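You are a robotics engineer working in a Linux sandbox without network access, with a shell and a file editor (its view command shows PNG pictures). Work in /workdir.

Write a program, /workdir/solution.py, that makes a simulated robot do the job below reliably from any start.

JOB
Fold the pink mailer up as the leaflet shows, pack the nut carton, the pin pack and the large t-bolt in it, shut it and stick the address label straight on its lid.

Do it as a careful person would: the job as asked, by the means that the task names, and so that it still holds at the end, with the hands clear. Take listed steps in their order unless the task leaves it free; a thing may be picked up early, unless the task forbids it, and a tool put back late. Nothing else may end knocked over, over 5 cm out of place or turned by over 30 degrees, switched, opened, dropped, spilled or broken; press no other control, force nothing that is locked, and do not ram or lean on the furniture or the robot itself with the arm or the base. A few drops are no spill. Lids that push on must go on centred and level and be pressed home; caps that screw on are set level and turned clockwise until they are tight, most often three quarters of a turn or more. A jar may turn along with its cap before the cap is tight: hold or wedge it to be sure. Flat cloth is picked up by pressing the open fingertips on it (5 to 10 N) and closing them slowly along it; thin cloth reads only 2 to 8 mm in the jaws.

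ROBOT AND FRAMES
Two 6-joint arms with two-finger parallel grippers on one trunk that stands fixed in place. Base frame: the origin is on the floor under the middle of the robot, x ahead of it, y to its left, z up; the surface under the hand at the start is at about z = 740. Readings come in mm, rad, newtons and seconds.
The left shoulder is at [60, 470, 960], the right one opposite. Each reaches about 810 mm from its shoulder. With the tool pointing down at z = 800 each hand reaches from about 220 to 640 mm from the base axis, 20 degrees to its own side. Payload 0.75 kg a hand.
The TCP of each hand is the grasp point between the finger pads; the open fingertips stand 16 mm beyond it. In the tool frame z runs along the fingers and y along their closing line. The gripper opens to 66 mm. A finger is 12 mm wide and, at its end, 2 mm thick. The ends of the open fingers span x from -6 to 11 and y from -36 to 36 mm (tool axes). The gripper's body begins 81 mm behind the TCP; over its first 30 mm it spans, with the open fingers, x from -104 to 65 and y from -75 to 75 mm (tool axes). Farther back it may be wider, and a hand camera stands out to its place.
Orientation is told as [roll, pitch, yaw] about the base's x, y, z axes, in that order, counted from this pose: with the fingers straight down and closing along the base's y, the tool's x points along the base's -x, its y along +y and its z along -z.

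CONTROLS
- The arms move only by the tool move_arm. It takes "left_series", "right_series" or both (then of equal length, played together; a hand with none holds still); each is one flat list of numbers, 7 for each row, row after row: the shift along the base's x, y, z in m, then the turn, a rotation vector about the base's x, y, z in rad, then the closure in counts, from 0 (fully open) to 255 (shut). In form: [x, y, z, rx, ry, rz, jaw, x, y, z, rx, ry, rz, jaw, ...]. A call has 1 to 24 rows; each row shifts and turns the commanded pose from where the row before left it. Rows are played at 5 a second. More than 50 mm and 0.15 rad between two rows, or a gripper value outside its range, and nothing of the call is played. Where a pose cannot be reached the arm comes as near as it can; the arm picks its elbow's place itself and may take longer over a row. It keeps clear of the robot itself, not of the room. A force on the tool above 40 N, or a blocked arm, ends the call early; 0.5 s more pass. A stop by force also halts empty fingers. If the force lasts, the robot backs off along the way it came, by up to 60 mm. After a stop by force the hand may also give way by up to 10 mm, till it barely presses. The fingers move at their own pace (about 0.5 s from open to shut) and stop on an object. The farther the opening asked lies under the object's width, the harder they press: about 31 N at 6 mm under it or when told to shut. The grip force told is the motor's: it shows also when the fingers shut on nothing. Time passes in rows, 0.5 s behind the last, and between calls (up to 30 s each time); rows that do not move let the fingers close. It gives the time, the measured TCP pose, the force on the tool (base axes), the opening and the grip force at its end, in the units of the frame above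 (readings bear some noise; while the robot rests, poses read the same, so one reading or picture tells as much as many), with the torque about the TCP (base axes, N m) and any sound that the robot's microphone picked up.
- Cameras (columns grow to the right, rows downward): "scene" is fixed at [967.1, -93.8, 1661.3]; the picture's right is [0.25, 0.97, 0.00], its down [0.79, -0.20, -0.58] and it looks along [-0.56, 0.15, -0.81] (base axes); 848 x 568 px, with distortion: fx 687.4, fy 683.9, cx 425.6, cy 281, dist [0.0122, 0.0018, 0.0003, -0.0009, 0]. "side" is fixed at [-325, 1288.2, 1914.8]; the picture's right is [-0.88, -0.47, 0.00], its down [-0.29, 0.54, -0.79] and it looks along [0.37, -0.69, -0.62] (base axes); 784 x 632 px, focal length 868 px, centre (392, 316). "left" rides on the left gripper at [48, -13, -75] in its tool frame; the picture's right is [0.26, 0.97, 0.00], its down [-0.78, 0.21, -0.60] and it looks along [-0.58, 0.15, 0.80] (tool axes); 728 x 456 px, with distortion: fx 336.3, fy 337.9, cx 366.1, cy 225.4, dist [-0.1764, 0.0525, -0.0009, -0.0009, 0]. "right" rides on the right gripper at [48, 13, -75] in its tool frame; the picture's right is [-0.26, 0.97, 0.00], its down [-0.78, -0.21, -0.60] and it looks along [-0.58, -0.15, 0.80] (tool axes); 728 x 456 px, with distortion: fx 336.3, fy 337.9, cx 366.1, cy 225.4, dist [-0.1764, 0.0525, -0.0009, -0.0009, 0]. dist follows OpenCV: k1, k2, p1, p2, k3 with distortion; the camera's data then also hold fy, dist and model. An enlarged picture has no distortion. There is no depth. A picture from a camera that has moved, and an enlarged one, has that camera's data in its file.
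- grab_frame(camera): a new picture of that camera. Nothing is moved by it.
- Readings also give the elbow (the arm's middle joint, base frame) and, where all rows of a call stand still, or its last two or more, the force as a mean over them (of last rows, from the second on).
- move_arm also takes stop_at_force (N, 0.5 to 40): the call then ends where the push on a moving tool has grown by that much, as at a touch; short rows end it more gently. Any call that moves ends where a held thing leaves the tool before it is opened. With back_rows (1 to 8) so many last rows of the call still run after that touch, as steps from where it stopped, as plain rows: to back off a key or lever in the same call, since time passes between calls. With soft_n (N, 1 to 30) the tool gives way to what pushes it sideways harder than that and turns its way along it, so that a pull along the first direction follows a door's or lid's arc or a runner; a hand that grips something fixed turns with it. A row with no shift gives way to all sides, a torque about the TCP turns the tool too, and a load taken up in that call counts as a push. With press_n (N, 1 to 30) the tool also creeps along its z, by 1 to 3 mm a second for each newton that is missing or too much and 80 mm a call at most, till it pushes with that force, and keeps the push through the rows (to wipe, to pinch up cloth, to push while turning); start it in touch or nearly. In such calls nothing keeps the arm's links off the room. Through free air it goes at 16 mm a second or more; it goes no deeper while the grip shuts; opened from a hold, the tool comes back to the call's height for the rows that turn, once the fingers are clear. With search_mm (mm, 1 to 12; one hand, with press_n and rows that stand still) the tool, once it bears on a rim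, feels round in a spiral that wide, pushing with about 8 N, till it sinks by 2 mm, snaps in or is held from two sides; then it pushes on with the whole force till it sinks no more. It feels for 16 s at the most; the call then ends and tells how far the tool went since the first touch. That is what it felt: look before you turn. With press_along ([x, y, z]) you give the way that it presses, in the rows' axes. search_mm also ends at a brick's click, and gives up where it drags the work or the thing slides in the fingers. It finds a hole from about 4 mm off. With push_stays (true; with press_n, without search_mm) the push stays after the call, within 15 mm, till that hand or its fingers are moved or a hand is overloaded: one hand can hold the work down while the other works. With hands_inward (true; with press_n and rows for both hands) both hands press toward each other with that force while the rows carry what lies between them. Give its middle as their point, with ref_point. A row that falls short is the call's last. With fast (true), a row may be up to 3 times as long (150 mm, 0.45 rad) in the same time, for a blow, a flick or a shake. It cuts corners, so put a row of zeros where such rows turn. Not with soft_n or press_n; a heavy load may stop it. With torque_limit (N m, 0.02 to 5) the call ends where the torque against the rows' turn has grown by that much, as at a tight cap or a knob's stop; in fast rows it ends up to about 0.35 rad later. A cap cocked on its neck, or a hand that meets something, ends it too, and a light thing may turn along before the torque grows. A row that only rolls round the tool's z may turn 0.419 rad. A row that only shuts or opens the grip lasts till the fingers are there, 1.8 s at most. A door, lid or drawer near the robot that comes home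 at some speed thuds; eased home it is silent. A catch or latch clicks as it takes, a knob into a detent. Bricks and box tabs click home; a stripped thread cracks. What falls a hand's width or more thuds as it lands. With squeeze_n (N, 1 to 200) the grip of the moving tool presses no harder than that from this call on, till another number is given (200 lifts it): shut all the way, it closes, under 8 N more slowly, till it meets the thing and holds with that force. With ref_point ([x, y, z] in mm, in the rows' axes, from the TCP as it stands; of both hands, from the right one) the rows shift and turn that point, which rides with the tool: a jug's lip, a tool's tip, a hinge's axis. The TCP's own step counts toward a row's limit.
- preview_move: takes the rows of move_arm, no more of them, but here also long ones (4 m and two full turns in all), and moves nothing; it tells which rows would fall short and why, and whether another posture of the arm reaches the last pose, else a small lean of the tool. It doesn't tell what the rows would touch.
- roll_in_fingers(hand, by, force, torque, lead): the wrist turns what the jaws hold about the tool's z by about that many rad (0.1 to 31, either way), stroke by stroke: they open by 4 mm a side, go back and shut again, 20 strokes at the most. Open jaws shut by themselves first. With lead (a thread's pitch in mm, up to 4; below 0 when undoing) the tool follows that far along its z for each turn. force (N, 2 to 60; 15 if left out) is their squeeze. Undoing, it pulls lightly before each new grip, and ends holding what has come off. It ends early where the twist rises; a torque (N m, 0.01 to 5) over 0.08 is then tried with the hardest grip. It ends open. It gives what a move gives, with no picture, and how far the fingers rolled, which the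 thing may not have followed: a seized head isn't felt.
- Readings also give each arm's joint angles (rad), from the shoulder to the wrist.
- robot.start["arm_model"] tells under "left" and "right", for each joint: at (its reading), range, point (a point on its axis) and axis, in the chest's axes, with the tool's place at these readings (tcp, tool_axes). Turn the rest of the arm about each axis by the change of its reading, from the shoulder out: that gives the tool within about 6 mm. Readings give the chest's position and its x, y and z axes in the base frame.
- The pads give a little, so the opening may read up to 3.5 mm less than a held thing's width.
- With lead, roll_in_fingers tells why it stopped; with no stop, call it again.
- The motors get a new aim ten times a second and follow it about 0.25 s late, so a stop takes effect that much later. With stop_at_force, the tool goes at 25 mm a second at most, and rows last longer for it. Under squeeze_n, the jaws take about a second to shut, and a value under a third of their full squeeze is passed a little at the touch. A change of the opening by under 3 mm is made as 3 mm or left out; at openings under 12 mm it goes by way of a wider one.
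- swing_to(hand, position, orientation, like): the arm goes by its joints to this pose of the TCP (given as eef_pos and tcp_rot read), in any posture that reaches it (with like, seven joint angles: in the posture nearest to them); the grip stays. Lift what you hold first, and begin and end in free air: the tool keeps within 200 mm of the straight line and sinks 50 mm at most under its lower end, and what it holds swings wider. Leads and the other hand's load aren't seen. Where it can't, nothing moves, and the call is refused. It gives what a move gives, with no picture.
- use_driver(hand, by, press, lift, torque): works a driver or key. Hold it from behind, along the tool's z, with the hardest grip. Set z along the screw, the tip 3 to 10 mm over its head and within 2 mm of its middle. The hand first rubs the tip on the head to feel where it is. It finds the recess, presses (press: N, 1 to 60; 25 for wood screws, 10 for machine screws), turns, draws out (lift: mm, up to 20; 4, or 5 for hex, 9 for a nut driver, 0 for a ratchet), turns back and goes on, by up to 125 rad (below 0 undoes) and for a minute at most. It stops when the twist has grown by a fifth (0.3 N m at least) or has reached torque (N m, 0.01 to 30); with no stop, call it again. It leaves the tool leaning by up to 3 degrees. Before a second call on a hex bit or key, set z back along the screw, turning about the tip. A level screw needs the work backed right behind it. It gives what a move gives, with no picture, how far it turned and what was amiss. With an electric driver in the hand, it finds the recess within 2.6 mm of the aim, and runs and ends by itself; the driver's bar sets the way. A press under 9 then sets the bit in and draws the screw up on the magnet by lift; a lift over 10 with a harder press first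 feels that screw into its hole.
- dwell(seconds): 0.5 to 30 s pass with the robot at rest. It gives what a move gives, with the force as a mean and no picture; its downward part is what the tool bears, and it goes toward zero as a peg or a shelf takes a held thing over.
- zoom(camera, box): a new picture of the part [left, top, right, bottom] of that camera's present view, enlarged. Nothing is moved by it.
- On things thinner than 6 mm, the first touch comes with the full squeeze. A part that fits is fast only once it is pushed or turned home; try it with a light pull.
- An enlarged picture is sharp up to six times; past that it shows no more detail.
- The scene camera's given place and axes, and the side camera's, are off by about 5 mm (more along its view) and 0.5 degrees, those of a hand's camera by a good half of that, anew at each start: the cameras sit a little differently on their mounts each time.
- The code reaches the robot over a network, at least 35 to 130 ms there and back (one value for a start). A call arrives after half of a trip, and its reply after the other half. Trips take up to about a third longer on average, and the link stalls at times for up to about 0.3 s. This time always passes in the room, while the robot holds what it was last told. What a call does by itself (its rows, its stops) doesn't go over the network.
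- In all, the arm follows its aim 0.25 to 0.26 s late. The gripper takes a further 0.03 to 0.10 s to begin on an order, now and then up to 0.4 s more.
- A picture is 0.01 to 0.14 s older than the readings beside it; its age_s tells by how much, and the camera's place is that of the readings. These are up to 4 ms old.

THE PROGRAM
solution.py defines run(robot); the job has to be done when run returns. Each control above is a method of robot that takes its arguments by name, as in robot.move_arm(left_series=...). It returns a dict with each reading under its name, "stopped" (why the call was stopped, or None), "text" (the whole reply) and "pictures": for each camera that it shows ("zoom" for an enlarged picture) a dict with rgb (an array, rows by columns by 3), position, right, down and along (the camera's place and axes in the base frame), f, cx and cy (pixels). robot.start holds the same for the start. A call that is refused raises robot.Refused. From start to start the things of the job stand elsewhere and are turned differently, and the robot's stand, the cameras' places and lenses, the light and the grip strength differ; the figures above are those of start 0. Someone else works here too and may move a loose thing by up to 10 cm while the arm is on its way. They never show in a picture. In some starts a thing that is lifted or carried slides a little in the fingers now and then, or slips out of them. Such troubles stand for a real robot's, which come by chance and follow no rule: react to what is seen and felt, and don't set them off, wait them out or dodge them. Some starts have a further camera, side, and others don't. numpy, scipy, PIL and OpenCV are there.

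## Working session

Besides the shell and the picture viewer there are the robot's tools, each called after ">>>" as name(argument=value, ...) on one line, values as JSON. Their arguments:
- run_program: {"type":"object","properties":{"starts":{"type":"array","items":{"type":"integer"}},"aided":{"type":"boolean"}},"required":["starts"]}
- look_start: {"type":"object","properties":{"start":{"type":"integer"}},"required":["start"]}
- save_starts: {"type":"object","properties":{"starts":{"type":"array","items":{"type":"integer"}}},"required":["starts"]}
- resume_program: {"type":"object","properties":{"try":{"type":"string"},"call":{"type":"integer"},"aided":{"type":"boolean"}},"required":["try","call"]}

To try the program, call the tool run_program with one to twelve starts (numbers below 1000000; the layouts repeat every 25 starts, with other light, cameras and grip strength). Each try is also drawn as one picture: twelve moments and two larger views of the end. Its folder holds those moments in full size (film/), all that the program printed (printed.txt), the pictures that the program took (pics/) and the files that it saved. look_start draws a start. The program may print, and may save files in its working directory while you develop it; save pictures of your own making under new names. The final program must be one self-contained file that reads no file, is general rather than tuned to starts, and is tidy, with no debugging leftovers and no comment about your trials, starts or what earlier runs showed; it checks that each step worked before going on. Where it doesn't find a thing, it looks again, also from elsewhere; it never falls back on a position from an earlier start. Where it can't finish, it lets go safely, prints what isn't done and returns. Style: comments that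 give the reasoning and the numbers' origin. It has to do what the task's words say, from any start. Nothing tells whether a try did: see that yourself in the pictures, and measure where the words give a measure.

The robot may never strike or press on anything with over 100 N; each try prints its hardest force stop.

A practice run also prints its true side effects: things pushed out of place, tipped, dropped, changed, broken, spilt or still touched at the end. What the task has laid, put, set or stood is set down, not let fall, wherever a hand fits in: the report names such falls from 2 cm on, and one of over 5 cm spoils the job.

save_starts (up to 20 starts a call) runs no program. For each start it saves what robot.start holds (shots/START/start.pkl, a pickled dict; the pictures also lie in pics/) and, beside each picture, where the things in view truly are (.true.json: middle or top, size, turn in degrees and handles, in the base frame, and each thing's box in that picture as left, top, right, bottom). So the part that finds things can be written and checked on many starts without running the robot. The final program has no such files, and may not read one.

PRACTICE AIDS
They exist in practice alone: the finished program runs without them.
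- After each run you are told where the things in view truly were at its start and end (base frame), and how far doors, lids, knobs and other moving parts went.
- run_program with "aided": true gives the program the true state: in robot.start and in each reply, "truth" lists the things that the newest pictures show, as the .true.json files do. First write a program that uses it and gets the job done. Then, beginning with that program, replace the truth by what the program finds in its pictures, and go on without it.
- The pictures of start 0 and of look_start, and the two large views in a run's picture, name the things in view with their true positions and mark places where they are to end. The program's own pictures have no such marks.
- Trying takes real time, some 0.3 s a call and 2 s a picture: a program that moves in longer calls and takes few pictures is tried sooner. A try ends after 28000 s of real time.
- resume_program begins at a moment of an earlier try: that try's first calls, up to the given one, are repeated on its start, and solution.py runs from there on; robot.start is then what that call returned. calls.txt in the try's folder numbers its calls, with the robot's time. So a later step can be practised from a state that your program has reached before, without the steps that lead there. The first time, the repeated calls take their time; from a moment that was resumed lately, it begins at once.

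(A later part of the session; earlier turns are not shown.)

```bash
cd /workdir && cat src/a_geom.py src/b_rig.py src/d_mailer.py
```

```text
import copy

import cv2
import numpy as np
from scipy.optimize import least_squares, minimize
from scipy.spatial.distance import cdist
from scipy.spatial.transform import Rotation

# ---------------------------------------------------------------------------------------------
# Geometry. Lengths are in mm and angles in rad. A pose is a pair (point, 3 x 3 matrix of axes).
# ---------------------------------------------------------------------------------------------
TABLE = 740.0
UP = np.array([0.0, 0.0, 1.0])
DOWN_TOOL = np.diag([-1.0, 1.0, -1.0])
SIDE = {'left': 1, 'right': -1}
rad = np.radians


def vec(*x):
    return np.array(x, float)


def unit(v):
    return np.asarray(v, float) / np.linalg.norm(v)


def turn(w):
    return cv2.Rodrigues(np.asarray(w, float))[0]


def turn_of(axes):
    return Rotation.from_matrix(axes).as_rotvec()


def about_x(a):
    c, s = np.cos(a), np.sin(a)
    return np.array([[1, 0, 0], [0, c, -s], [0, s, c]])


def about_y(a):
    c, s = np.cos(a), np.sin(a)
    return np.array([[c, 0, s], [0, 1, 0], [-s, 0, c]])


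def about_z(a):
    c, s = np.cos(a), np.sin(a)
    return np.array([[c, -s, 0], [s, c, 0], [0, 0, 1]])


def tool_axes(along, closing):
    """Axes of a tool whose fingers point `along` and close as nearly along `closing` as they can."""
    z = unit(along)
    y = unit(np.asarray(closing, float) - z * np.dot(closing, z))
    return np.column_stack([np.cross(y, z), y, z])


def wrap(a):
    return (a + np.pi) % (2 * np.pi) - np.pi


# Link lengths and joint ranges are those of robot.start["arm_model"], without its idle third joint.
UPPER_ARM, ELBOW_SET, FOREARM, HAND = 300.0, 60.0, 300.0, 199.7
TIP = vec(5.5, 0, 16.3)
# The robot does not lead its wrist through the straight position, so the wrist stays bent one way.
JOINT_MIN = vec(-3.054, -1.815, 0.33, -3.054, 0.14, -3.054)
JOINT_MAX = vec(3.054, 1.222, 3.107, 3.054, 2.199, 3.054)


def shoulder(hand):
    return vec(60, 470 * SIDE[hand], 960)


def chain(hand, q):
    """Elbow, wrist, TCP, tool axes and Jacobian at the joint angles q."""
    g = -SIDE[hand]
    a0 = about_z(g * q[0])
    a1 = a0 @ about_y(q[1])
    a2 = a1 @ about_y(q[2])
    a3 = a2 @ about_z(g * q[3])
    a4 = a3 @ about_y(q[4])
    a5 = a4 @ about_z(g * q[5])
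    root = shoulder(hand)
    elbow = root + a1 @ vec(ELBOW_SET, 0, UPPER_ARM)
    wrist = elbow + a2[:, 2] * FOREARM
    tcp = wrist + a5[:, 2] * HAND
    spin = np.array([g * UP, a1[:, 1], a2[:, 1], g * a3[:, 2], a4[:, 1], g * a5[:, 2]])
    lever = tcp - np.array([root, root, elbow, wrist, wrist, wrist])
    return elbow, wrist, tcp, a5, np.vstack([np.cross(spin, lever).T, spin.T])


def forward(hand, q):
    return chain(hand, q)[2:4]


def inverse(hand, tcp, axes, near=None):
    """Joint angles with the elbow up, or None out of reach. The rolls go on from the angles `near`."""
    g = -SIDE[hand]
    d = tcp - axes[:, 2] * HAND - shoulder(hand)
    upper, set_angle = np.hypot(ELBOW_SET, UPPER_ARM), np.arctan2(ELBOW_SET, UPPER_ARM)
    c = (d @ d - upper ** 2 - FOREARM ** 2) / (2 * upper * FOREARM)
    if abs(c) > 1:
        return None
    bend, bearing = np.arccos(c), np.arctan2(d[1], d[0])
    q1 = (np.arctan2(np.hypot(d[0], d[1]), d[2]) - set_angle
          - np.arctan2(FOREARM * np.sin(bend), upper + FOREARM * np.cos(bend)))
    q2 = bend + set_angle
    m = (about_z(bearing) @ about_y(q1 + q2)).T @ axes
    q = vec(g * bearing, q1, q2, g * np.arctan2(m[1, 2], m[0, 2]),
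            np.arccos(np.clip(m[2, 2], -1, 1)), g * np.arctan2(m[2, 1], -m[2, 0]))
    if near is not None:
        q[3:] = near[3:] + wrap(q[3:] - near[3:])
    return q


class Camera:
    """A picture with the place, axes (as columns: right, down, along) and lens of its camera."""

    def __init__(self, picture, place=None, axes=None):
        self.picture = picture
        self.rgb = picture['rgb']
        self.place = np.array(picture['position'], float) if place is None else place
        self.axes = np.column_stack([picture[k] for k in ('right', 'down', 'along')]) if axes is None else axes
        self.focal = vec(picture['f'], picture.get('fy', picture['f']))
        self.centre = vec(picture['cx'], picture['cy'])
        self.dist = np.array(picture.get('dist', np.zeros(5)), float)
        self.matrix = np.vstack([np.column_stack([np.diag(self.focal), self.centre]), UP])

    def at(self, place, axes):
        return Camera(self.picture, place, axes)

    def nudged(self, x):
        return self.at(self.place + x[:3], turn(x[3:6]) @ self.axes)

    def plain(self):
        """The same view without the distortion of the lens."""
        if not self.dist.any():
            return self
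        picture = dict(self.picture, rgb=cv2.undistort(self.rgb, self.matrix, self.dist), dist=np.zeros(5))
        return Camera(picture, self.place, self.axes)

    def project(self, points):
        p = (np.asarray(points, float) - self.place) @ self.axes
        depth = np.maximum(p[..., 2], 1e-3)
        x, y = p[..., 0] / depth, p[..., 1] / depth
        k1, k2, p1, p2, k3 = self.dist
        r2 = x * x + y * y
        k = 1 + r2 * (k1 + r2 * (k2 + r2 * k3))
        bent = np.stack([x * k + 2 * p1 * x * y + p2 * (r2 + 2 * x * x),
                         y * k + p1 * (r2 + 2 * y * y) + 2 * p2 * x * y], -1)
        return bent * self.focal + self.centre

    def shows(self, points, margin=4):
        p = (np.asarray(points, float) - self.place) @ self.axes
        px = self.project(points)
        size = vec(self.rgb.shape[1], self.rgb.shape[0])
        # Beyond 60 degrees off the axis the lens formula no longer holds.
        return ((p[..., 2] > 20) & (np.hypot(p[..., 0], p[..., 1]) < 1.75 * p[..., 2])
                & (px >= margin).all(-1) & (px < size - 1 - margin).all(-1))

    def rays(self, pixels):
        stop = (cv2.TERM_CRITERIA_COUNT, 20, 0)
        xy = cv2.undistortPointsIter(np.asarray(pixels, float).reshape(-1, 1, 2), self.matrix, self.dist, None, None, stop)
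        return np.column_stack([xy[:, 0], np.ones(len(xy))]) @ self.axes.T

    def on_level(self, pixels, z):
        rays = self.rays(pixels)
        return self.place + rays * ((z - self.place[2]) / rays[:, 2])[:, None]


def sample(image, pixels):
    """Values of a float image at an (n, m, 2) array of pixel places; NaN outside."""
    p = np.clip(pixels, -9, 9999).astype(np.float32)
    return cv2.remap(image, p[..., 0], p[..., 1], cv2.INTER_LINEAR,
                     borderMode=cv2.BORDER_CONSTANT, borderValue=(np.nan,) * 4)


# ---------------------------------------------------------------------------------------------
# The arms. All poses from here on are true poses of the point between the fingertips.
# ---------------------------------------------------------------------------------------------
class Trouble(Exception):
    """A step cannot be done or did not work."""


PLAY = vec(4, 13, 11, 2, 4, 4) / 1000
STIFFNESS = vec(82, 235, 275, 50, 125, 12) * 1000
OPEN, SHUT = 0, 255
NO_LOAD = np.zeros((0, 3))


def jaw_for(opening):
    return float(np.clip(255 * (1 - opening / 66), 0, 255))


class Way:
    """A waypoint: fingertip place, tool axes, jaw order, and the force and the torque about that
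    place (N mm) that the hand is to exert."""

    def __init__(self, tip=None, axes=None, jaw=None, push=(0, 0, 0), twist=(0, 0, 0)):
        self.tip, self.axes, self.jaw = tip, axes, jaw
        self.push, self.twist = vec(*push), vec(*twist)


class Arm:
    def __init__(self, hand, reply):
        self.hand = hand
        self.offsets, self.shift, self.mount = np.zeros(6), np.zeros(3), np.zeros(6)
        self.play, self.eye, self.load = PLAY.copy(), None, NO_LOAD
        self.read(reply)
        self.aim = self.q.copy()
        self.drag = np.zeros(6)
        self.goal = Way(*self.pose(), OPEN)
        self.lookout = self.end = self.q

    def read(self, reply):
        hand = self.hand
        self.tcp = np.array(reply[hand + '_eef_pos'], float)
        self.tcp_axes = Rotation.from_euler('xyz', reply[hand + '_tcp_rot']).as_matrix() @ DOWN_TOOL
        self.q = np.delete(np.array(reply[hand + '_joint angles'], float), 2)
        self.opening = reply[hand + '_opening']
        self.force = np.array(reply.get(hand + '_mean force', reply[hand + '_contact_force']), float)
        self.torque = np.array(reply[hand + '_torque'], float)

    def pose(self, q=None):
        tcp, axes = forward(self.hand, (self.q if q is None else q) + self.offsets)
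        return tcp + self.shift + axes @ TIP, axes

    def joints_for(self, tip, axes, near=None):
        q = inverse(self.hand, tip - self.shift - axes @ TIP, axes, near)
        return None if q is None else q - self.offsets

    def true_camera(self, camera, state=None):
        q, tcp, tcp_axes = state or (self.q, self.tcp, self.tcp_axes)
        tip, axes = self.pose(q)
        seat = tcp_axes.T @ (camera.place - tcp) - TIP + self.mount[:3]
        return camera.at(tip + axes @ seat, axes @ turn(self.mount[3:]) @ tcp_axes.T @ camera.axes)

    def rows(self, ways):
        """Rows of move_arm that lead through the waypoints, one each."""
        rows, at = [], self.q.copy()
        for way in ways:
            q = self.joints_for(way.tip, way.axes, at)
            if q is None or (q < JOINT_MIN).any() or (q > JOINT_MAX).any():
                raise Trouble(f'the {self.hand} hand does not reach {np.round(way.tip)}')
            self.drag = np.clip(self.drag + (q - at) / 0.002, -1, 1)
            at = q
            wrench = np.r_[way.push, way.twist + np.cross(way.axes @ TIP, way.push)]
            load = chain(self.hand, q)[4].T @ wrench / STIFFNESS
            aim = q + self.drag * self.play + load
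            (p0, a0), (p1, a1) = forward(self.hand, self.aim), forward(self.hand, aim)
            rows.append(np.r_[(p1 - p0) / 1000, turn_of(a1 @ a0.T), way.jaw])
            self.aim, self.end = aim, q
        return np.array(rows)

    def stop(self):
        """After a stop the robot aims at where it is."""
        self.aim, self.drag, self.goal = self.q.copy(), np.zeros(6), Way(*self.pose(), self.goal.jaw)

    def learn_aim(self):
        seen = self.q + self.drag * self.play
        self.aim += 0.6 * (np.abs(self.drag) > 0.99) * (seen - self.aim)


def between(a, b, t):
    return Way(a.tip + (b.tip - a.tip) * t, turn(turn_of(b.axes @ a.axes.T) * t) @ a.axes, b.jaw,
               a.push + (b.push - a.push) * t, a.twist + (b.twist - a.twist) * t)


class Rig:
    real = True

    def __init__(self, robot):
        self.robot = robot
        self.arms = {hand: Arm(hand, robot.start) for hand in SIDE}
        self.room, self.clicks, self.cost = Room({}), 0, 0.0

    def __getitem__(self, hand):
        return self.arms[hand]

    def take(self, reply):
        for arm in self.arms.values():
            arm.read(reply)
        self.clicks += sum(line.count('click') for line in reply['text'].splitlines() if line.startswith('heard'))
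        return reply

    def move(self, paths, step=25.0, free=True, rest=0, **options):
        paths = {h: list(p) if isinstance(p, (list, tuple)) else [p] for h, p in paths.items()}
        dense = {h: [] for h in paths}
        last = {h: self[h].goal for h in paths}
        for i in range(max(map(len, paths.values()))):
            ends, count = {}, 1
            for h, path in paths.items():
                a, b = last[h], path[min(i, len(path) - 1)]
                ends[h] = b = Way(a.tip if b.tip is None else np.asarray(b.tip, float),
                                  a.axes if b.axes is None else b.axes, a.jaw if b.jaw is None else b.jaw,
                                  b.push, b.twist)
                count = max(count, np.linalg.norm(b.tip - a.tip) / step,
                            np.linalg.norm(turn_of(b.axes @ a.axes.T)) / min(0.135, step / 120))
            count = int(np.ceil(count - 1e-6))
            for h in paths:
                dense[h] += [between(last[h], ends[h], (k + 1) / count) for k in range(count)]
            last = ends
        rows = {h: self[h].rows(dense[h] + dense[h][-1:] * rest) for h in paths}
        for h in paths:
            self[h].goal = last[h]
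        self.play(rows, options)
        if free:
            for h in paths:
                self[h].learn_aim()

    def play(self, rows, options):
        # A row may hold 50 mm and 0.15 rad; the allowance for friction can push one over that.
        parts = np.ceil(np.max([np.maximum(np.linalg.norm(r[:, :3], axis=1) / 0.049, np.linalg.norm(r[:, 3:6], axis=1) / 0.149)
                                for r in rows.values()], 0)).clip(1).astype(int)
        for r in rows.values():
            r[:, :6] /= parts[:, None]
        rows, count = {h: r.repeat(parts, 0) for h, r in rows.items()}, parts.sum()
        for i in range(0, count, 24):
            series = {h + '_series': np.concatenate(r[i:i + 24]).tolist() for h, r in rows.items()}
            reply = self.take(self.robot.move_arm(**series, **options))
            failure = reply['stopped'] or ('out of reach' in reply['text'] and 'a row fell short')
            if failure:
                for h in rows:
                    self[h].stop()
                raise Trouble(f'a move was stopped: {failure}')

    def wait(self, seconds):
        self.take(self.robot.dwell(seconds=seconds))

    def check(self, condition, complaint):
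        if not condition:
            raise Trouble(complaint)

    def settle(self, hands, within=1.0, tries=3):
        for _ in range(tries):
            off = [h for h in hands if np.linalg.norm(self[h].pose()[0] - self[h].goal.tip) > within]
            if not off:
                return
            self.move({h: Way() for h in off}, rest=1)

    def look(self, name):
        camera = Camera(self.robot.grab_frame(camera=name)['pictures'][name])
        if name not in SIDE:
            return camera
        arm = self[name]
        arm.eye = camera.at(arm.tcp_axes.T @ (camera.place - arm.tcp), arm.tcp_axes.T @ camera.axes)
        return arm.true_camera(camera)

    def look_at(self, hand, points):
        """A picture from a hand that is enlarged to hold just the points."""
        arm = self[hand]
        if arm.eye is None:
            self.look(hand)
        camera = arm.true_camera(arm.eye.at(arm.tcp + arm.tcp_axes @ arm.eye.place, arm.tcp_axes @ arm.eye.axes))
        size = vec(*camera.rgb.shape[1::-1])
        pixels = camera.project(points[camera.shows(points, -150)]).clip(0, size)
        low, high = (pixels.min(0), pixels.max(0)) if len(pixels) else (0 * size, size)
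        extent = size * np.clip(((high - low + 16) / size).max(), 1 / 6, 1)
        corner = np.clip((low + high - extent) / 2, 0, size - extent)
        box = [int(x) for x in np.r_[corner, corner + extent]]
        return arm.true_camera(Camera(self.robot.zoom(camera=hand, box=box)['pictures']['zoom']))


class Rehearsal(Rig):
    """A rig that only pretends to move, to find out whether a step can be done and at what cost."""
    real = False

    def __init__(self, rig, frame):
        self.arms = {hand: copy.copy(arm) for hand, arm in rig.arms.items()}
        self.room, self.clicks, self.cost = rig.room, 0, 0.0
        set_lookouts(self, frame)
        for arm in self.arms.values():
            arm.q = arm.lookout
            arm.stop()

    def play(self, rows, options):
        for hand in rows:
            self[hand].q = self[hand].end
        self.clicks += 2

    def settle(self, *arguments):
        pass

    wait = check = settle


# ---------------------------------------------------------------------------------------------
# The mailer as a tree of flat panels, measured on pictures of the blank. u points from the middle
# of the base to the lid, v to the left. An angle is 0 where a panel lies flat with its parent.
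# ---------------------------------------------------------------------------------------------
def mirrored(half):
    return half + [(u, -v) for u, v in half[::-1]]


def make_panels():
    """name: (parent, point on the crease, direction from the crease outward, outline)"""
    panels = {
        'base': (None, (0, 0), (1, 0), mirrored([(-53.5, 85.5), (53.5, 85.5)])),
        'front': ('base', (-53.5, 0), (-1, 0), mirrored([(-101.3, 0.1), (-104.4, 7.4), (-111.8, 10.5), (-111.8, 83.7),
                                                         (-53.5, 83.7)])),
        'back': ('base', (53.5, 0), (1, 0), mirrored([(53.5, 83.7), (111.5, 83.7)])),
        'lid': ('back', (111.5, 0), (1, 0), mirrored([(111.5, 77.5), (215.5, 77.5)])),
        'flap': ('lid', (215.5, 0), (1, 0), mirrored([(215.5, 73.5), (246.5, 73.5), (255, 71.8), (262, 67),
                                                      (266.8, 60), (268.5, 51.5)]))}
    ear = [(56, 83.7), (56, 128.7), (60, 132.7), (94.5, 132.7), (108.8, 107), (110, 83.7)]
    for side, s in SIDE.items():
        for name, parent, u, v, outline in (
                ('front ear', 'front', -78, 83.7, [(-u, v) for u, v in ear]),
                ('back ear', 'back', 78, 83.7, ear),
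                ('outer', 'base', 0, 85.5, [(-54.7, 85.5), (-54.7, 143), (54.7, 143), (54.7, 85.5)]),
                ('top', side + ' outer', 0, 143, [(-52, 143), (-51.5, 148), (51.5, 148), (52, 143)]),
                ('inner', side + ' top', 0, 148, [(-51.5, 148), (-48.3, 204.8), (48.3, 204.8), (51.5, 148)]),
                ('wing', 'lid', 175, 77.5, [(113, 77.5), (113.5, 80), (116.5, 92), (124, 103.5), (134, 113),
                                            (145, 120.5), (157, 127.3), (193.7, 127.3), (211.5, 77.5)])):
            panels[f'{side} {name}'] = (parent, (u, s * v), (0, s), [(u, s * v) for u, v in outline])
    return panels


PANELS = make_panels()


def family(name):
    """A panel and all that hang on it."""
    return [name] + [kin for child, panel in PANELS.items() if panel[0] == name for kin in family(child)]


def along_lines(corners, step, closed=True):
    corners = np.asarray(corners, float)
    ends = zip(corners, np.roll(corners, -1, 0) if closed else corners[1:])
    return np.vstack([np.linspace(a, b, int(np.linalg.norm(b - a) / step) + 1, endpoint=False) for a, b in ends])


def flat(points):
    """Places (u, v) on the blank as points in the middle of the card's thickness."""
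    points = np.asarray(points, float)
    return np.concatenate([points, np.full(points.shape[:-1] + (1,), CARD / 2)], -1)


def inside(outline, step, margin):
    """A grid of places that lie within an outline by the margin at least."""
    outline = np.array(outline, np.float32)
    low, high = outline.min(0) + margin, outline.max(0) - margin
    us, vs = (np.linspace(a, b, max(int((b - a) / step), 0) + 2) for a, b in zip(low, high))
    return np.reshape([(u, v) for u in us for v in vs if cv2.pointPolygonTest(outline, (u, v), True) > margin - 0.1], (-1, 2))


RIMS = {name: flat(np.vstack([along_lines(panel[3], 12), inside(panel[3], 22, 17)])) for name, panel in PANELS.items()}


class Mailer:
    def __init__(self, frame, angles=None):
        self.frame = frame
        self.angles = dict(angles or dict.fromkeys(PANELS, 0.0))
        self.placings = {'base': (frame.axes, frame.origin)}

    def bent(self, changes):
        return Mailer(self.frame, {**self.angles, **changes})

    def placing(self, name):
        """Rotation and shift that take a panel from the flat blank to where it is."""
        if name not in self.placings:
            parent, point, (u, v), _ = PANELS[name]
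            axes, origin = self.placing(parent)
            bend, point = turn(vec(v, -u, 0) * rad(self.angles[name])), vec(*point, CARD / 2)
            self.placings[name] = axes @ bend, origin + axes @ (point - bend @ point)
        return self.placings[name]

    def point(self, name, points):
        axes, origin = self.placing(name)
        return origin + np.asarray(points, float) @ axes.T

    def cloud(self, leave_out=()):
        """Points on the rims of the panels, as far as they stand up from the table."""
        points = np.vstack([self.point(name, RIMS[name]) for name in PANELS if name not in leave_out])
        return points[points[:, 2] > TABLE + 5]
```

```bash
cd /workdir && cat src/e_plan.py src/e_view.py
```

```text
# ---------------------------------------------------------------------------------------------
# Keeping clear. The hand is a set of solids measured on pictures of it, in the tool's x, its y and
# the distance behind the fingertips. Everything else is a cloud of points.
# ---------------------------------------------------------------------------------------------
HAND_BLOCKS = np.array([[(-25, -75, 87), (22, 75, 115)],  # rail
                        [(20, -25, 87), (64, 25, 110)],  # camera
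                        [(-116, -23, 104), (-25, 23, 155)],  # bracket opposite the camera
                        [(-38, -36, 115), (36, 36, 245)]], float)  # wrist
FOREARM_RADIUS = 38.0
# The plate that the arms stand on overhangs the table up to x = 170; their feet taper upward from it.
PLATE = np.array([(x, y, z) for x, z in ((170, 775), (170, 803), (170, 833), (140, 833), (105, 833), (70, 833))
                  for y in range(-590, 591, 20)]
                 + [(60 + r * np.cos(a), y + r * np.sin(a), z) for r, z in ((85, 865), (70, 900), (55, 935))
                    for a in np.linspace(-1.6, 1.6, 11) for y in (-470, 470)], float)


def finger_size(depth):
    return np.minimum(5.5 + 0.36 * depth, 28), np.minimum(1.5 + 0.45 * depth, 26)


def block_rims(low, high, step):
    (x0, y0, z0), (x1, y1, z1) = low, high
    ring = along_lines([(x0, y0), (x0, y1), (x1, y1), (x1, y0)], step)
    return np.vstack([np.column_stack([ring, np.full(len(ring), z)]) for z in np.linspace(z0, z1, int((z1 - z0) / 35) + 2)])


BODY_POINTS = np.vstack([block_rims(*block, 26) for block in HAND_BLOCKS])


def opening_at(jaw):
    return 66 * (1 - jaw / 255)


def hand_points(way):
    half = opening_at(way.jaw) / 2
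    fingers = [(i * finger_size(d)[0], j * (half + finger_size(d)[1]), d)
               for d in (0, 14, 28, 42, 56, 70) for i in (-1, 0, 1) for j in (-1, 1)]
    return way.tip + (np.vstack([fingers, BODY_POINTS]) * (1, 1, -1)) @ way.axes.T


def finger_solids(way):
    """The corners of a solid round each finger."""
    half = opening_at(way.jaw) / 2
    return [way.tip + np.array([(i * (finger_size(d)[0] + 2), s * (half + y), -d) for d in (-2, 30, 60, 80) for i in (-1, 1)
                                for y in (-2, finger_size(d)[1] + 2)]) @ way.axes.T for s in (-1, 1)]


def hand_gap(way, points):
    """The least distance from the hand to the points; below 0 where one lies inside it."""
    p = (points - way.tip) @ way.axes * (1, 1, -1)
    p = p[(np.abs(p - (-26, 0, 122)) < (140, 125, 175)).all(1)]
    if not len(p):
        return 50.0
    out = np.maximum(HAND_BLOCKS[:, None, 0] - p, p - HAND_BLOCKS[:, None, 1])
    gap = (np.linalg.norm(out.clip(0), axis=2) + out.max(2).clip(max=0)).min()
    wide, thick = finger_size(p[:, 2])
    fingers = np.max([0.94 * (np.abs(p[:, 0]) - wide), -p[:, 2], p[:, 2] - 88,
                      0.91 * (np.abs(p[:, 1]) - opening_at(way.jaw) / 2 - thick)], 0)
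    return min(gap, fingers.min(), 50.0)


class Posed:
    """An arm at a waypoint."""

    def __init__(self, arm, way, q):
        self.way, self.q = way, q
        elbow, wrist = chain(arm.hand, q + arm.offsets)[:2]
        self.forearm = np.linspace(wrist, elbow, 9) + arm.shift
        self.points = hand_points(way)
        self.load = way.tip + arm.load @ way.axes.T

    def gap_to(self, points):
        if not len(points):
            return 50.0
        return min(hand_gap(self.way, points), cdist(self.forearm, points).min() - FOREARM_RADIUS,
                   cdist(self.load, points).min(initial=60) - 4)

    def gap_to_arm(self, other):
        if cdist(self.points[::7], other.points[::7]).min() > 110:
            return 50.0
        return min(self.gap_to(other.points), other.gap_to(self.points),
                   cdist(self.forearm, other.forearm).min() - 2 * FOREARM_RADIUS)


def posed_now(arm):
    return Posed(arm, Way(*arm.pose(), arm.goal.jaw), arm.q)


def lack(have, want):
    """0 where there is as much as wanted, 1 where there is none; it goes on rising from there."""
    return (max(want - have, 0) / want) ** 2


def follow(arm, ways):
    """The arm at each of the waypoints, and a cost for the worst posture; None where it cannot follow."""
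    path, cost = [], 0.0
    for way in ways:
        q = arm.joints_for(way.tip, way.axes, path[-1] if path else None)
        if q is None or (q < JOINT_MIN + 0.08).any() or (q > JOINT_MAX - 0.08).any():
            return None
        # A straight wrist or elbow makes the joints race.
        cost = max(cost, 6 * lack(q[4], 0.55) + 6 * lack(q[2] - 0.25, 0.55) + 0.05 * q[3] ** 2 + 0.01 * q[5] ** 2)
        path.append(q)
    return [Posed(arm, way, q) for way, q in zip(ways, path)], cost


class Choice:
    def __init__(self, cost, option, poses):
        self.cost, self.option, self.poses = cost, option, poses


def choices(rig, hand, options, stroke, card=(), others=(), count=1, limit=6.0):
    """The cheapest of the options (cost, option) for a stroke, given as stroke(option) -> waypoints.
    Cost is added for a poor posture and for coming near the table, the things on it, the given
    points of card and the given poses of the other arm."""
    best, arm = [], rig[hand]
    for cost, option in sorted(options, key=lambda o: o[0]):
        if cost >= limit:
            break
        followed = follow(arm, stroke(option))
        if followed is None:
            continue
        poses, posture = followed
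        cost += posture
        if cost < limit:
            cost += 8 * lack(min(p.points[36:, 2].min() for p in poses) - TABLE, 15)
            cost += 8 * lack(min(p.gap_to(rig.room.points) for p in poses), 15)
        if cost < limit and len(card):
            cost += 2 * lack(min(p.gap_to(card) for p in poses), 8)
        if cost < limit and others:
            cost += 8 * lack(min(p.gap_to_arm(o) for p in poses[::-1] for o in others), 25)
        if cost < limit:
            best = sorted(best + [Choice(cost, option, poses)], key=lambda c: c.cost)[:count]
            limit = best[-1].cost if len(best) == count else limit
    return best


def choose(*arguments, **named):
    return next(iter(choices(*arguments, **named)), None)


def best_hand(rig, hands, options, stroke, card, what, others=(), limit=9.0):
    """The hand that does a stroke at the least cost, and how."""
    plans = {hand: choose(rig, hand, options, stroke, card, others, limit=limit) for hand in hands}
    hand = min(hands, key=lambda h: plans[h].cost if plans[h] else np.inf)
    if not plans[hand]:
        raise Trouble(f'the hands cannot get at the {what}')
    rig.cost = max(rig.cost, plans[hand].cost)
    return hand, plans[hand]


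def best_pair(rig, hands, firsts, second, what, limit=9.0):
    """The cheapest of: one of the hands, one of its choices firsts(hand), and a choice for the other
    hand, second(other, poses of the first, limit)."""
    best = None
    for hand, first in sorted(((h, c) for h in hands for c in firsts(h)), key=lambda each: each[1].cost):
        partner = second(other_hand(hand), first.poses, limit - first.cost) if first.cost < limit - 0.2 else None
        if partner:
            best, limit = (hand, first, partner), first.cost + partner.cost
    if best is None:
        raise Trouble(f'the hands cannot get at the {what}')
    rig.cost = max(rig.cost, limit)
    return best


def other_hand(hand):
    return 'left' if hand == 'right' else 'right'


def travel(rig, hand, q, jaw=None, card=()):
    """Goes to the joint angles q through free air: straight in the joints where that is clear, else
    by way of higher places."""
    arm, other = rig[hand], posed_now(rig[other_hand(hand)])
    jaw = arm.goal.jaw if jaw is None else jaw
    start = arm.joints_for(arm.goal.tip, arm.goal.axes, arm.q)
    start = arm.q if start is None else start

    def raised(q, by):
        tip, axes = arm.pose(q)
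        for inward in (0.3, 0.7, 1.2):
            up = arm.joints_for(tip + by * (UP + inward * unit((shoulder(hand) - tip) * (0.3, 1, 0))), axes, q)
            if up is not None and (up > JOINT_MIN + 0.05).all() and (up < JOINT_MAX - 0.05).all():
                return up
        return q

    def poses_on(corners):
        poses = []
        for a, b in zip(corners, corners[1:]):
            (p0, a0), (p1, a1) = arm.pose(a), arm.pose(b)
            count = int(max(np.linalg.norm(p1 - p0) / 30, (np.abs(b - a) * (19, 19, 14, 9, 9, 9)).max())) + 1
            poses += [Posed(arm, Way(*arm.pose(x), jaw), x) for x in np.linspace(a, b, count + 1)[1:]]
        return poses

    def gaps(p):
        return vec(p.points[:, 2].min() - TABLE, p.gap_to(rig.room.points), p.gap_to_arm(other) - 10, p.gap_to(card) + 8)

    wanted = np.minimum(20, np.minimum(*[gaps(Posed(arm, Way(*arm.pose(x), jaw), x)) for x in (start, q)]) - 2)
    routes = [[], [raised(start, 50), raised(q, 50)], [raised(start, 120), raised(q, 120)],
              [raised(start, 100), arm.lookout, raised(q, 100)], [raised(start, 190), raised(q, 190)]]
    best = None
    for route in routes:
        poses = poses_on([start, *route, q])
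        spare = min((gaps(p) - wanted).min() for p in poses)
        if best is None or spare > best[0]:
            best = spare, poses
        if spare >= 0:
            break
    if best[0] < -12:
        raise Trouble(f'there is no clear way for the {hand} hand')
    rig.move({hand: [p.way for p in best[1]]}, step=48)


def go_home(rig, hand, card=()):
    q = rig[hand].lookout
    if np.abs(q - rig[hand].q).max() > 0.1:
        travel(rig, hand, q, card=card)
    if rig[hand].goal.jaw != OPEN:
        rig.move({hand: Way(jaw=OPEN)}, rest=2)


# ---------------------------------------------------------------------------------------------
# Looking round.
# ---------------------------------------------------------------------------------------------
def arm_axes(hand, point, lean, swing=0.0, roll=0.0):
    """Tool axes told from the upright plane through the shoulder and a point."""
    d = point - shoulder(hand)
    return about_z(np.arctan2(d[1], d[0])) @ about_x(swing) @ about_y(-lean) @ DOWN_TOOL @ about_z(roll)


def reach_toward(arm, tip, axes):
    """Joint angles for a pose, or for the nearest one on the way to the middle of the arm's reach."""
    middle = shoulder(arm.hand) + vec(270, -170 * SIDE[arm.hand], 30)
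    for share in np.arange(0, 1.01, 0.04):
        q = arm.joints_for(tip + share * (middle - tip), axes)
        if q is not None and q[2] > 0.55 and q[4] > 0.3 and (q > JOINT_MIN + 0.1).all() and (q < JOINT_MAX - 0.1).all():
            return q
    raise Trouble(f'the {arm.hand} hand does not get near {np.round(tip)}')


def set_lookouts(rig, frame):
    """Each hand waits 235 mm to its side of the mailer, where its camera sees it between the open fingers."""
    for hand, s in SIDE.items():
        tip = vec(np.clip(frame.origin[0] - 30, 290, 360), frame.origin[1] + 235 * s, 950)
        rig[hand].lookout = reach_toward(rig[hand], tip, about_z(-1.4 * s) @ about_y(-0.42) @ DOWN_TOOL)


def look_down(rig, hand, point, distance, card=()):
    """Sets a hand's camera so that it has the point in the upper part of its picture, clear of the fingers."""
    def stroke(option):
        axes = arm_axes(hand, point, *option)
        return [Way(point - axes @ (vec(42, 0, -91) + distance * vec(-0.24, 0, 0.97)), axes, OPEN)]

    options = [(2 * (lean + 0.1) ** 2 + 2 * swing ** 2 + 0.3 * roll ** 2, (lean, swing, roll))
               for lean in np.arange(-0.2, 0.9, 0.15) for swing in (-0.3, 0, 0.3) for roll in (-0.7, 0, 0.7)]
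    go_home(rig, other_hand(hand), card)
    plan = choose(rig, hand, options, stroke, card, [posed_now(rig[other_hand(hand)])])
    if plan:
        travel(rig, hand, plan.poses[0].q, OPEN, card)
    return bool(plan)


# Tip (u, v, height) over the blank, then lean, swing and roll, for the left hand; mirrored for the right.
CALIBRATION_POSES = [((-40, 130, 230), 0.1, 0, -0.6), ((-60, 110, 150), 0.45, 0.3, -0.9), ((-40, 40, 140), 0.35, -0.3, 0),
                     ((60, 100, 130), 0.1, 0.25, 0.7), ((20, 190, 130), 0.55, -0.1, 0.2), ((-30, 120, 210), -0.1, -0.2, -0.3)]


def view_from(rig, hand, points=None):
    return View(rig.look(hand) if points is None else rig.look_at(hand, points), posed_now(rig[hand]).way)


def around(points, margin):
    return block_rims(points.min(0) - (margin, margin, 0), points.max(0) + (margin, margin, 0), 30)


def find_blank(rig):
    """The rough frame of the flat blank, seen with the hands at several places if need be."""
    for y in (0, -120, 120):
        set_lookouts(rig, Frame(360, y, 0))
        for hand in sorted(SIDE, key=lambda h: -rig[h].tcp[1] * SIDE[h]):
            go_home(rig, hand)
        blank, share = rough_blank([rig.look(name) for name in ('scene', *SIDE)])
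        if share > 0.6:
            return blank
    raise Trouble('the mailer is not to be seen')


def calibrate(rig):
    """Finds the blank, and fits the errors of both arms to pictures of it. Gives the mailer and the views."""
    for _ in range(3):
        blank, taken = find_blank(rig), []
        set_lookouts(rig, blank)
        go_home(rig, 'right')
        for hand, s in SIDE.items():
            arm = rig[hand]
            for pose in CALIBRATION_POSES + [None]:
                q = arm.lookout
                if pose:
                    (u, v, z), lean, swing, roll = pose
                    tip = blank(u, v * s, z)
                    tip[0] = max(tip[0], 260)
                    q = reach_toward(arm, tip, arm_axes(hand, tip, lean, swing * s, roll * s))
                travel(rig, hand, q, OPEN)
                told = Camera(rig.robot.grab_frame(camera=hand)['pictures'][hand])
                found = camera_from_blank(told, blank)
                if found:
                    taken.append((hand, (arm.q, arm.tcp, arm.tcp_axes), told, *found))
        if min(sum(each[0] == hand for each in taken) for hand in SIDE) < 5:
            continue
        blank, misfit = fit_arms(rig, taken, blank)
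        for arm in rig.arms.values():
            arm.goal = Way(*arm.pose(), OPEN)
        # Pictures that do not agree mean that the blank was moved between them.
        if np.percentile(misfit, 80) < 12:
            set_lookouts(rig, blank)
            return Mailer(blank), [View(rig[hand].true_camera(told, state), Way(*rig[hand].pose(state[0]), OPEN))
                                   for hand, state, told, *_ in taken]
    raise Trouble('the pictures of the mailer do not agree')


def survey(rig, mailer, loose, hands=SIDE):
    """Takes the hands to their lookouts and gives the mailer as they see it; see fit_mailer."""
    for attempt in range(4):
        for hand in hands:
            go_home(rig, hand, mailer.cloud())
        if not rig.real:
            return mailer
        states = [mailer] + [mailer.bent({name: a}) for name, angles in loose.items() for a in angles]
        points = around(np.vstack([state.point(*each) for state in states for each in zip(PANELS, CORNERS)]), 15 + 100 * attempt)
        cameras = [rig.look_at(hand, points) for hand in hands] + [rig.look('scene') for _ in range(attempt > 1)]
        seen, sights = fit_mailer(cameras, mailer, loose)
        shift, mailer = np.linalg.norm(seen.frame.origin - mailer.frame.origin), seen
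        # A mailer that has shifted far may be cut off in the enlarged pictures, so they are taken again.
        if shift < 20 and attempt != 2 and min(sight.share(seen) for sight in sights) > 0.75:
            return seen
        set_lookouts(rig, seen.frame)
    raise Trouble('the mailer does not look as it should')


# Places that the cameras are aimed at to search the table, each hand's own side first.
SEARCH_AIMS = [(350, 290), (620, 130), (260, 250), (480, 330), (330, 30)]


def support(rig, mailer, point):
    """The level on which an item at this point lies."""
    board = rig.room.frames.get(BOARD)
    if board and (np.abs(board.local(point)[:2]) < (60, 95)).all():
        return TABLE + 12
    return TABLE + CARD * in_box(mailer, point)


def in_box(mailer, point):
    return (np.abs(mailer.frame.local(point)[:2]) < (50, 78)).all()


def spot(rig, mailer, thing, views, near=None):
    """The frame of a thing in the views, within 150 mm of `near` if that is given, or None."""
    allowed = CELLS[..., 0] > 180
    if near:
        allowed &= np.linalg.norm(CELLS - near(thing.middle)[:2], axis=2) < 150
    frame = search(thing, views, near.origin[2] if near else TABLE, allowed)
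    if thing in ITEMS:
        frame.origin[2] = support(rig, mailer, frame.origin)
    frame, share = refine(thing, views, frame)
    return frame if share > (0.4 if near else 0.25) else None


def locate(rig, mailer, thing, hand, views=None):
    """Looks closely at a thing where it was last seen. If it is not there, both hands search the table
    for it; their pictures are added to `views`."""
    card, views = mailer.cloud(), [] if views is None else views

    def confirm(guess):
        for each in (hand, other_hand(hand)) if guess else ():
            if look_down(rig, each, guess(thing.middle), 330 if thing is FEEDER else 420, card):
                return spot(rig, mailer, thing, [view_from(rig, each, around(guess(thing.rims), 45))], guess)

    frame = confirm(rig.room.frames.get(thing))
    for each, (x, y) in ((each, aim) for each in (hand, other_hand(hand)) for aim in SEARCH_AIMS):
        if frame:
            rig.room = rig.room.having(thing, frame)
            return frame
        if look_down(rig, each, vec(x, y * SIDE[each] - 90 * (each == 'right'), TABLE), 460, card):
            views.append(view_from(rig, each))
            frame = confirm(spot(rig, mailer, thing, views[-1:]))
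    raise Trouble(f'the {thing.name} is not to be seen')


def look_round(rig, mailer, views):
    """Finds the board with its items, the label's feeder and the leaflet."""
    for hand, things in (('left', [BOARD, *ITEMS]), ('right', [FEEDER])):
        locate(rig, mailer, things[0], hand, views)
        view = view_from(rig, hand, around(rig.room.frames[things[0]](things[0].rims), 45))
        for item in things[1:]:
            frame = spot(rig, mailer, item, [view], rig.room.frames[BOARD])
            rig.room = rig.room.having(item, frame) if frame else rig.room
        if look_down(rig, hand, vec(650, -75 + 125 * SIDE[hand], TABLE), 460):
            views.append(view_from(rig, hand))
        go_home(rig, hand)
    known = [mailer.point(*each) for each in zip(PANELS, CORNERS)]
    known += [frame(around(thing.rims, 35)) for thing, frame in rig.room.frames.items()]
    rig.room = Room(rig.room.frames, find_clutter(views, known))
```

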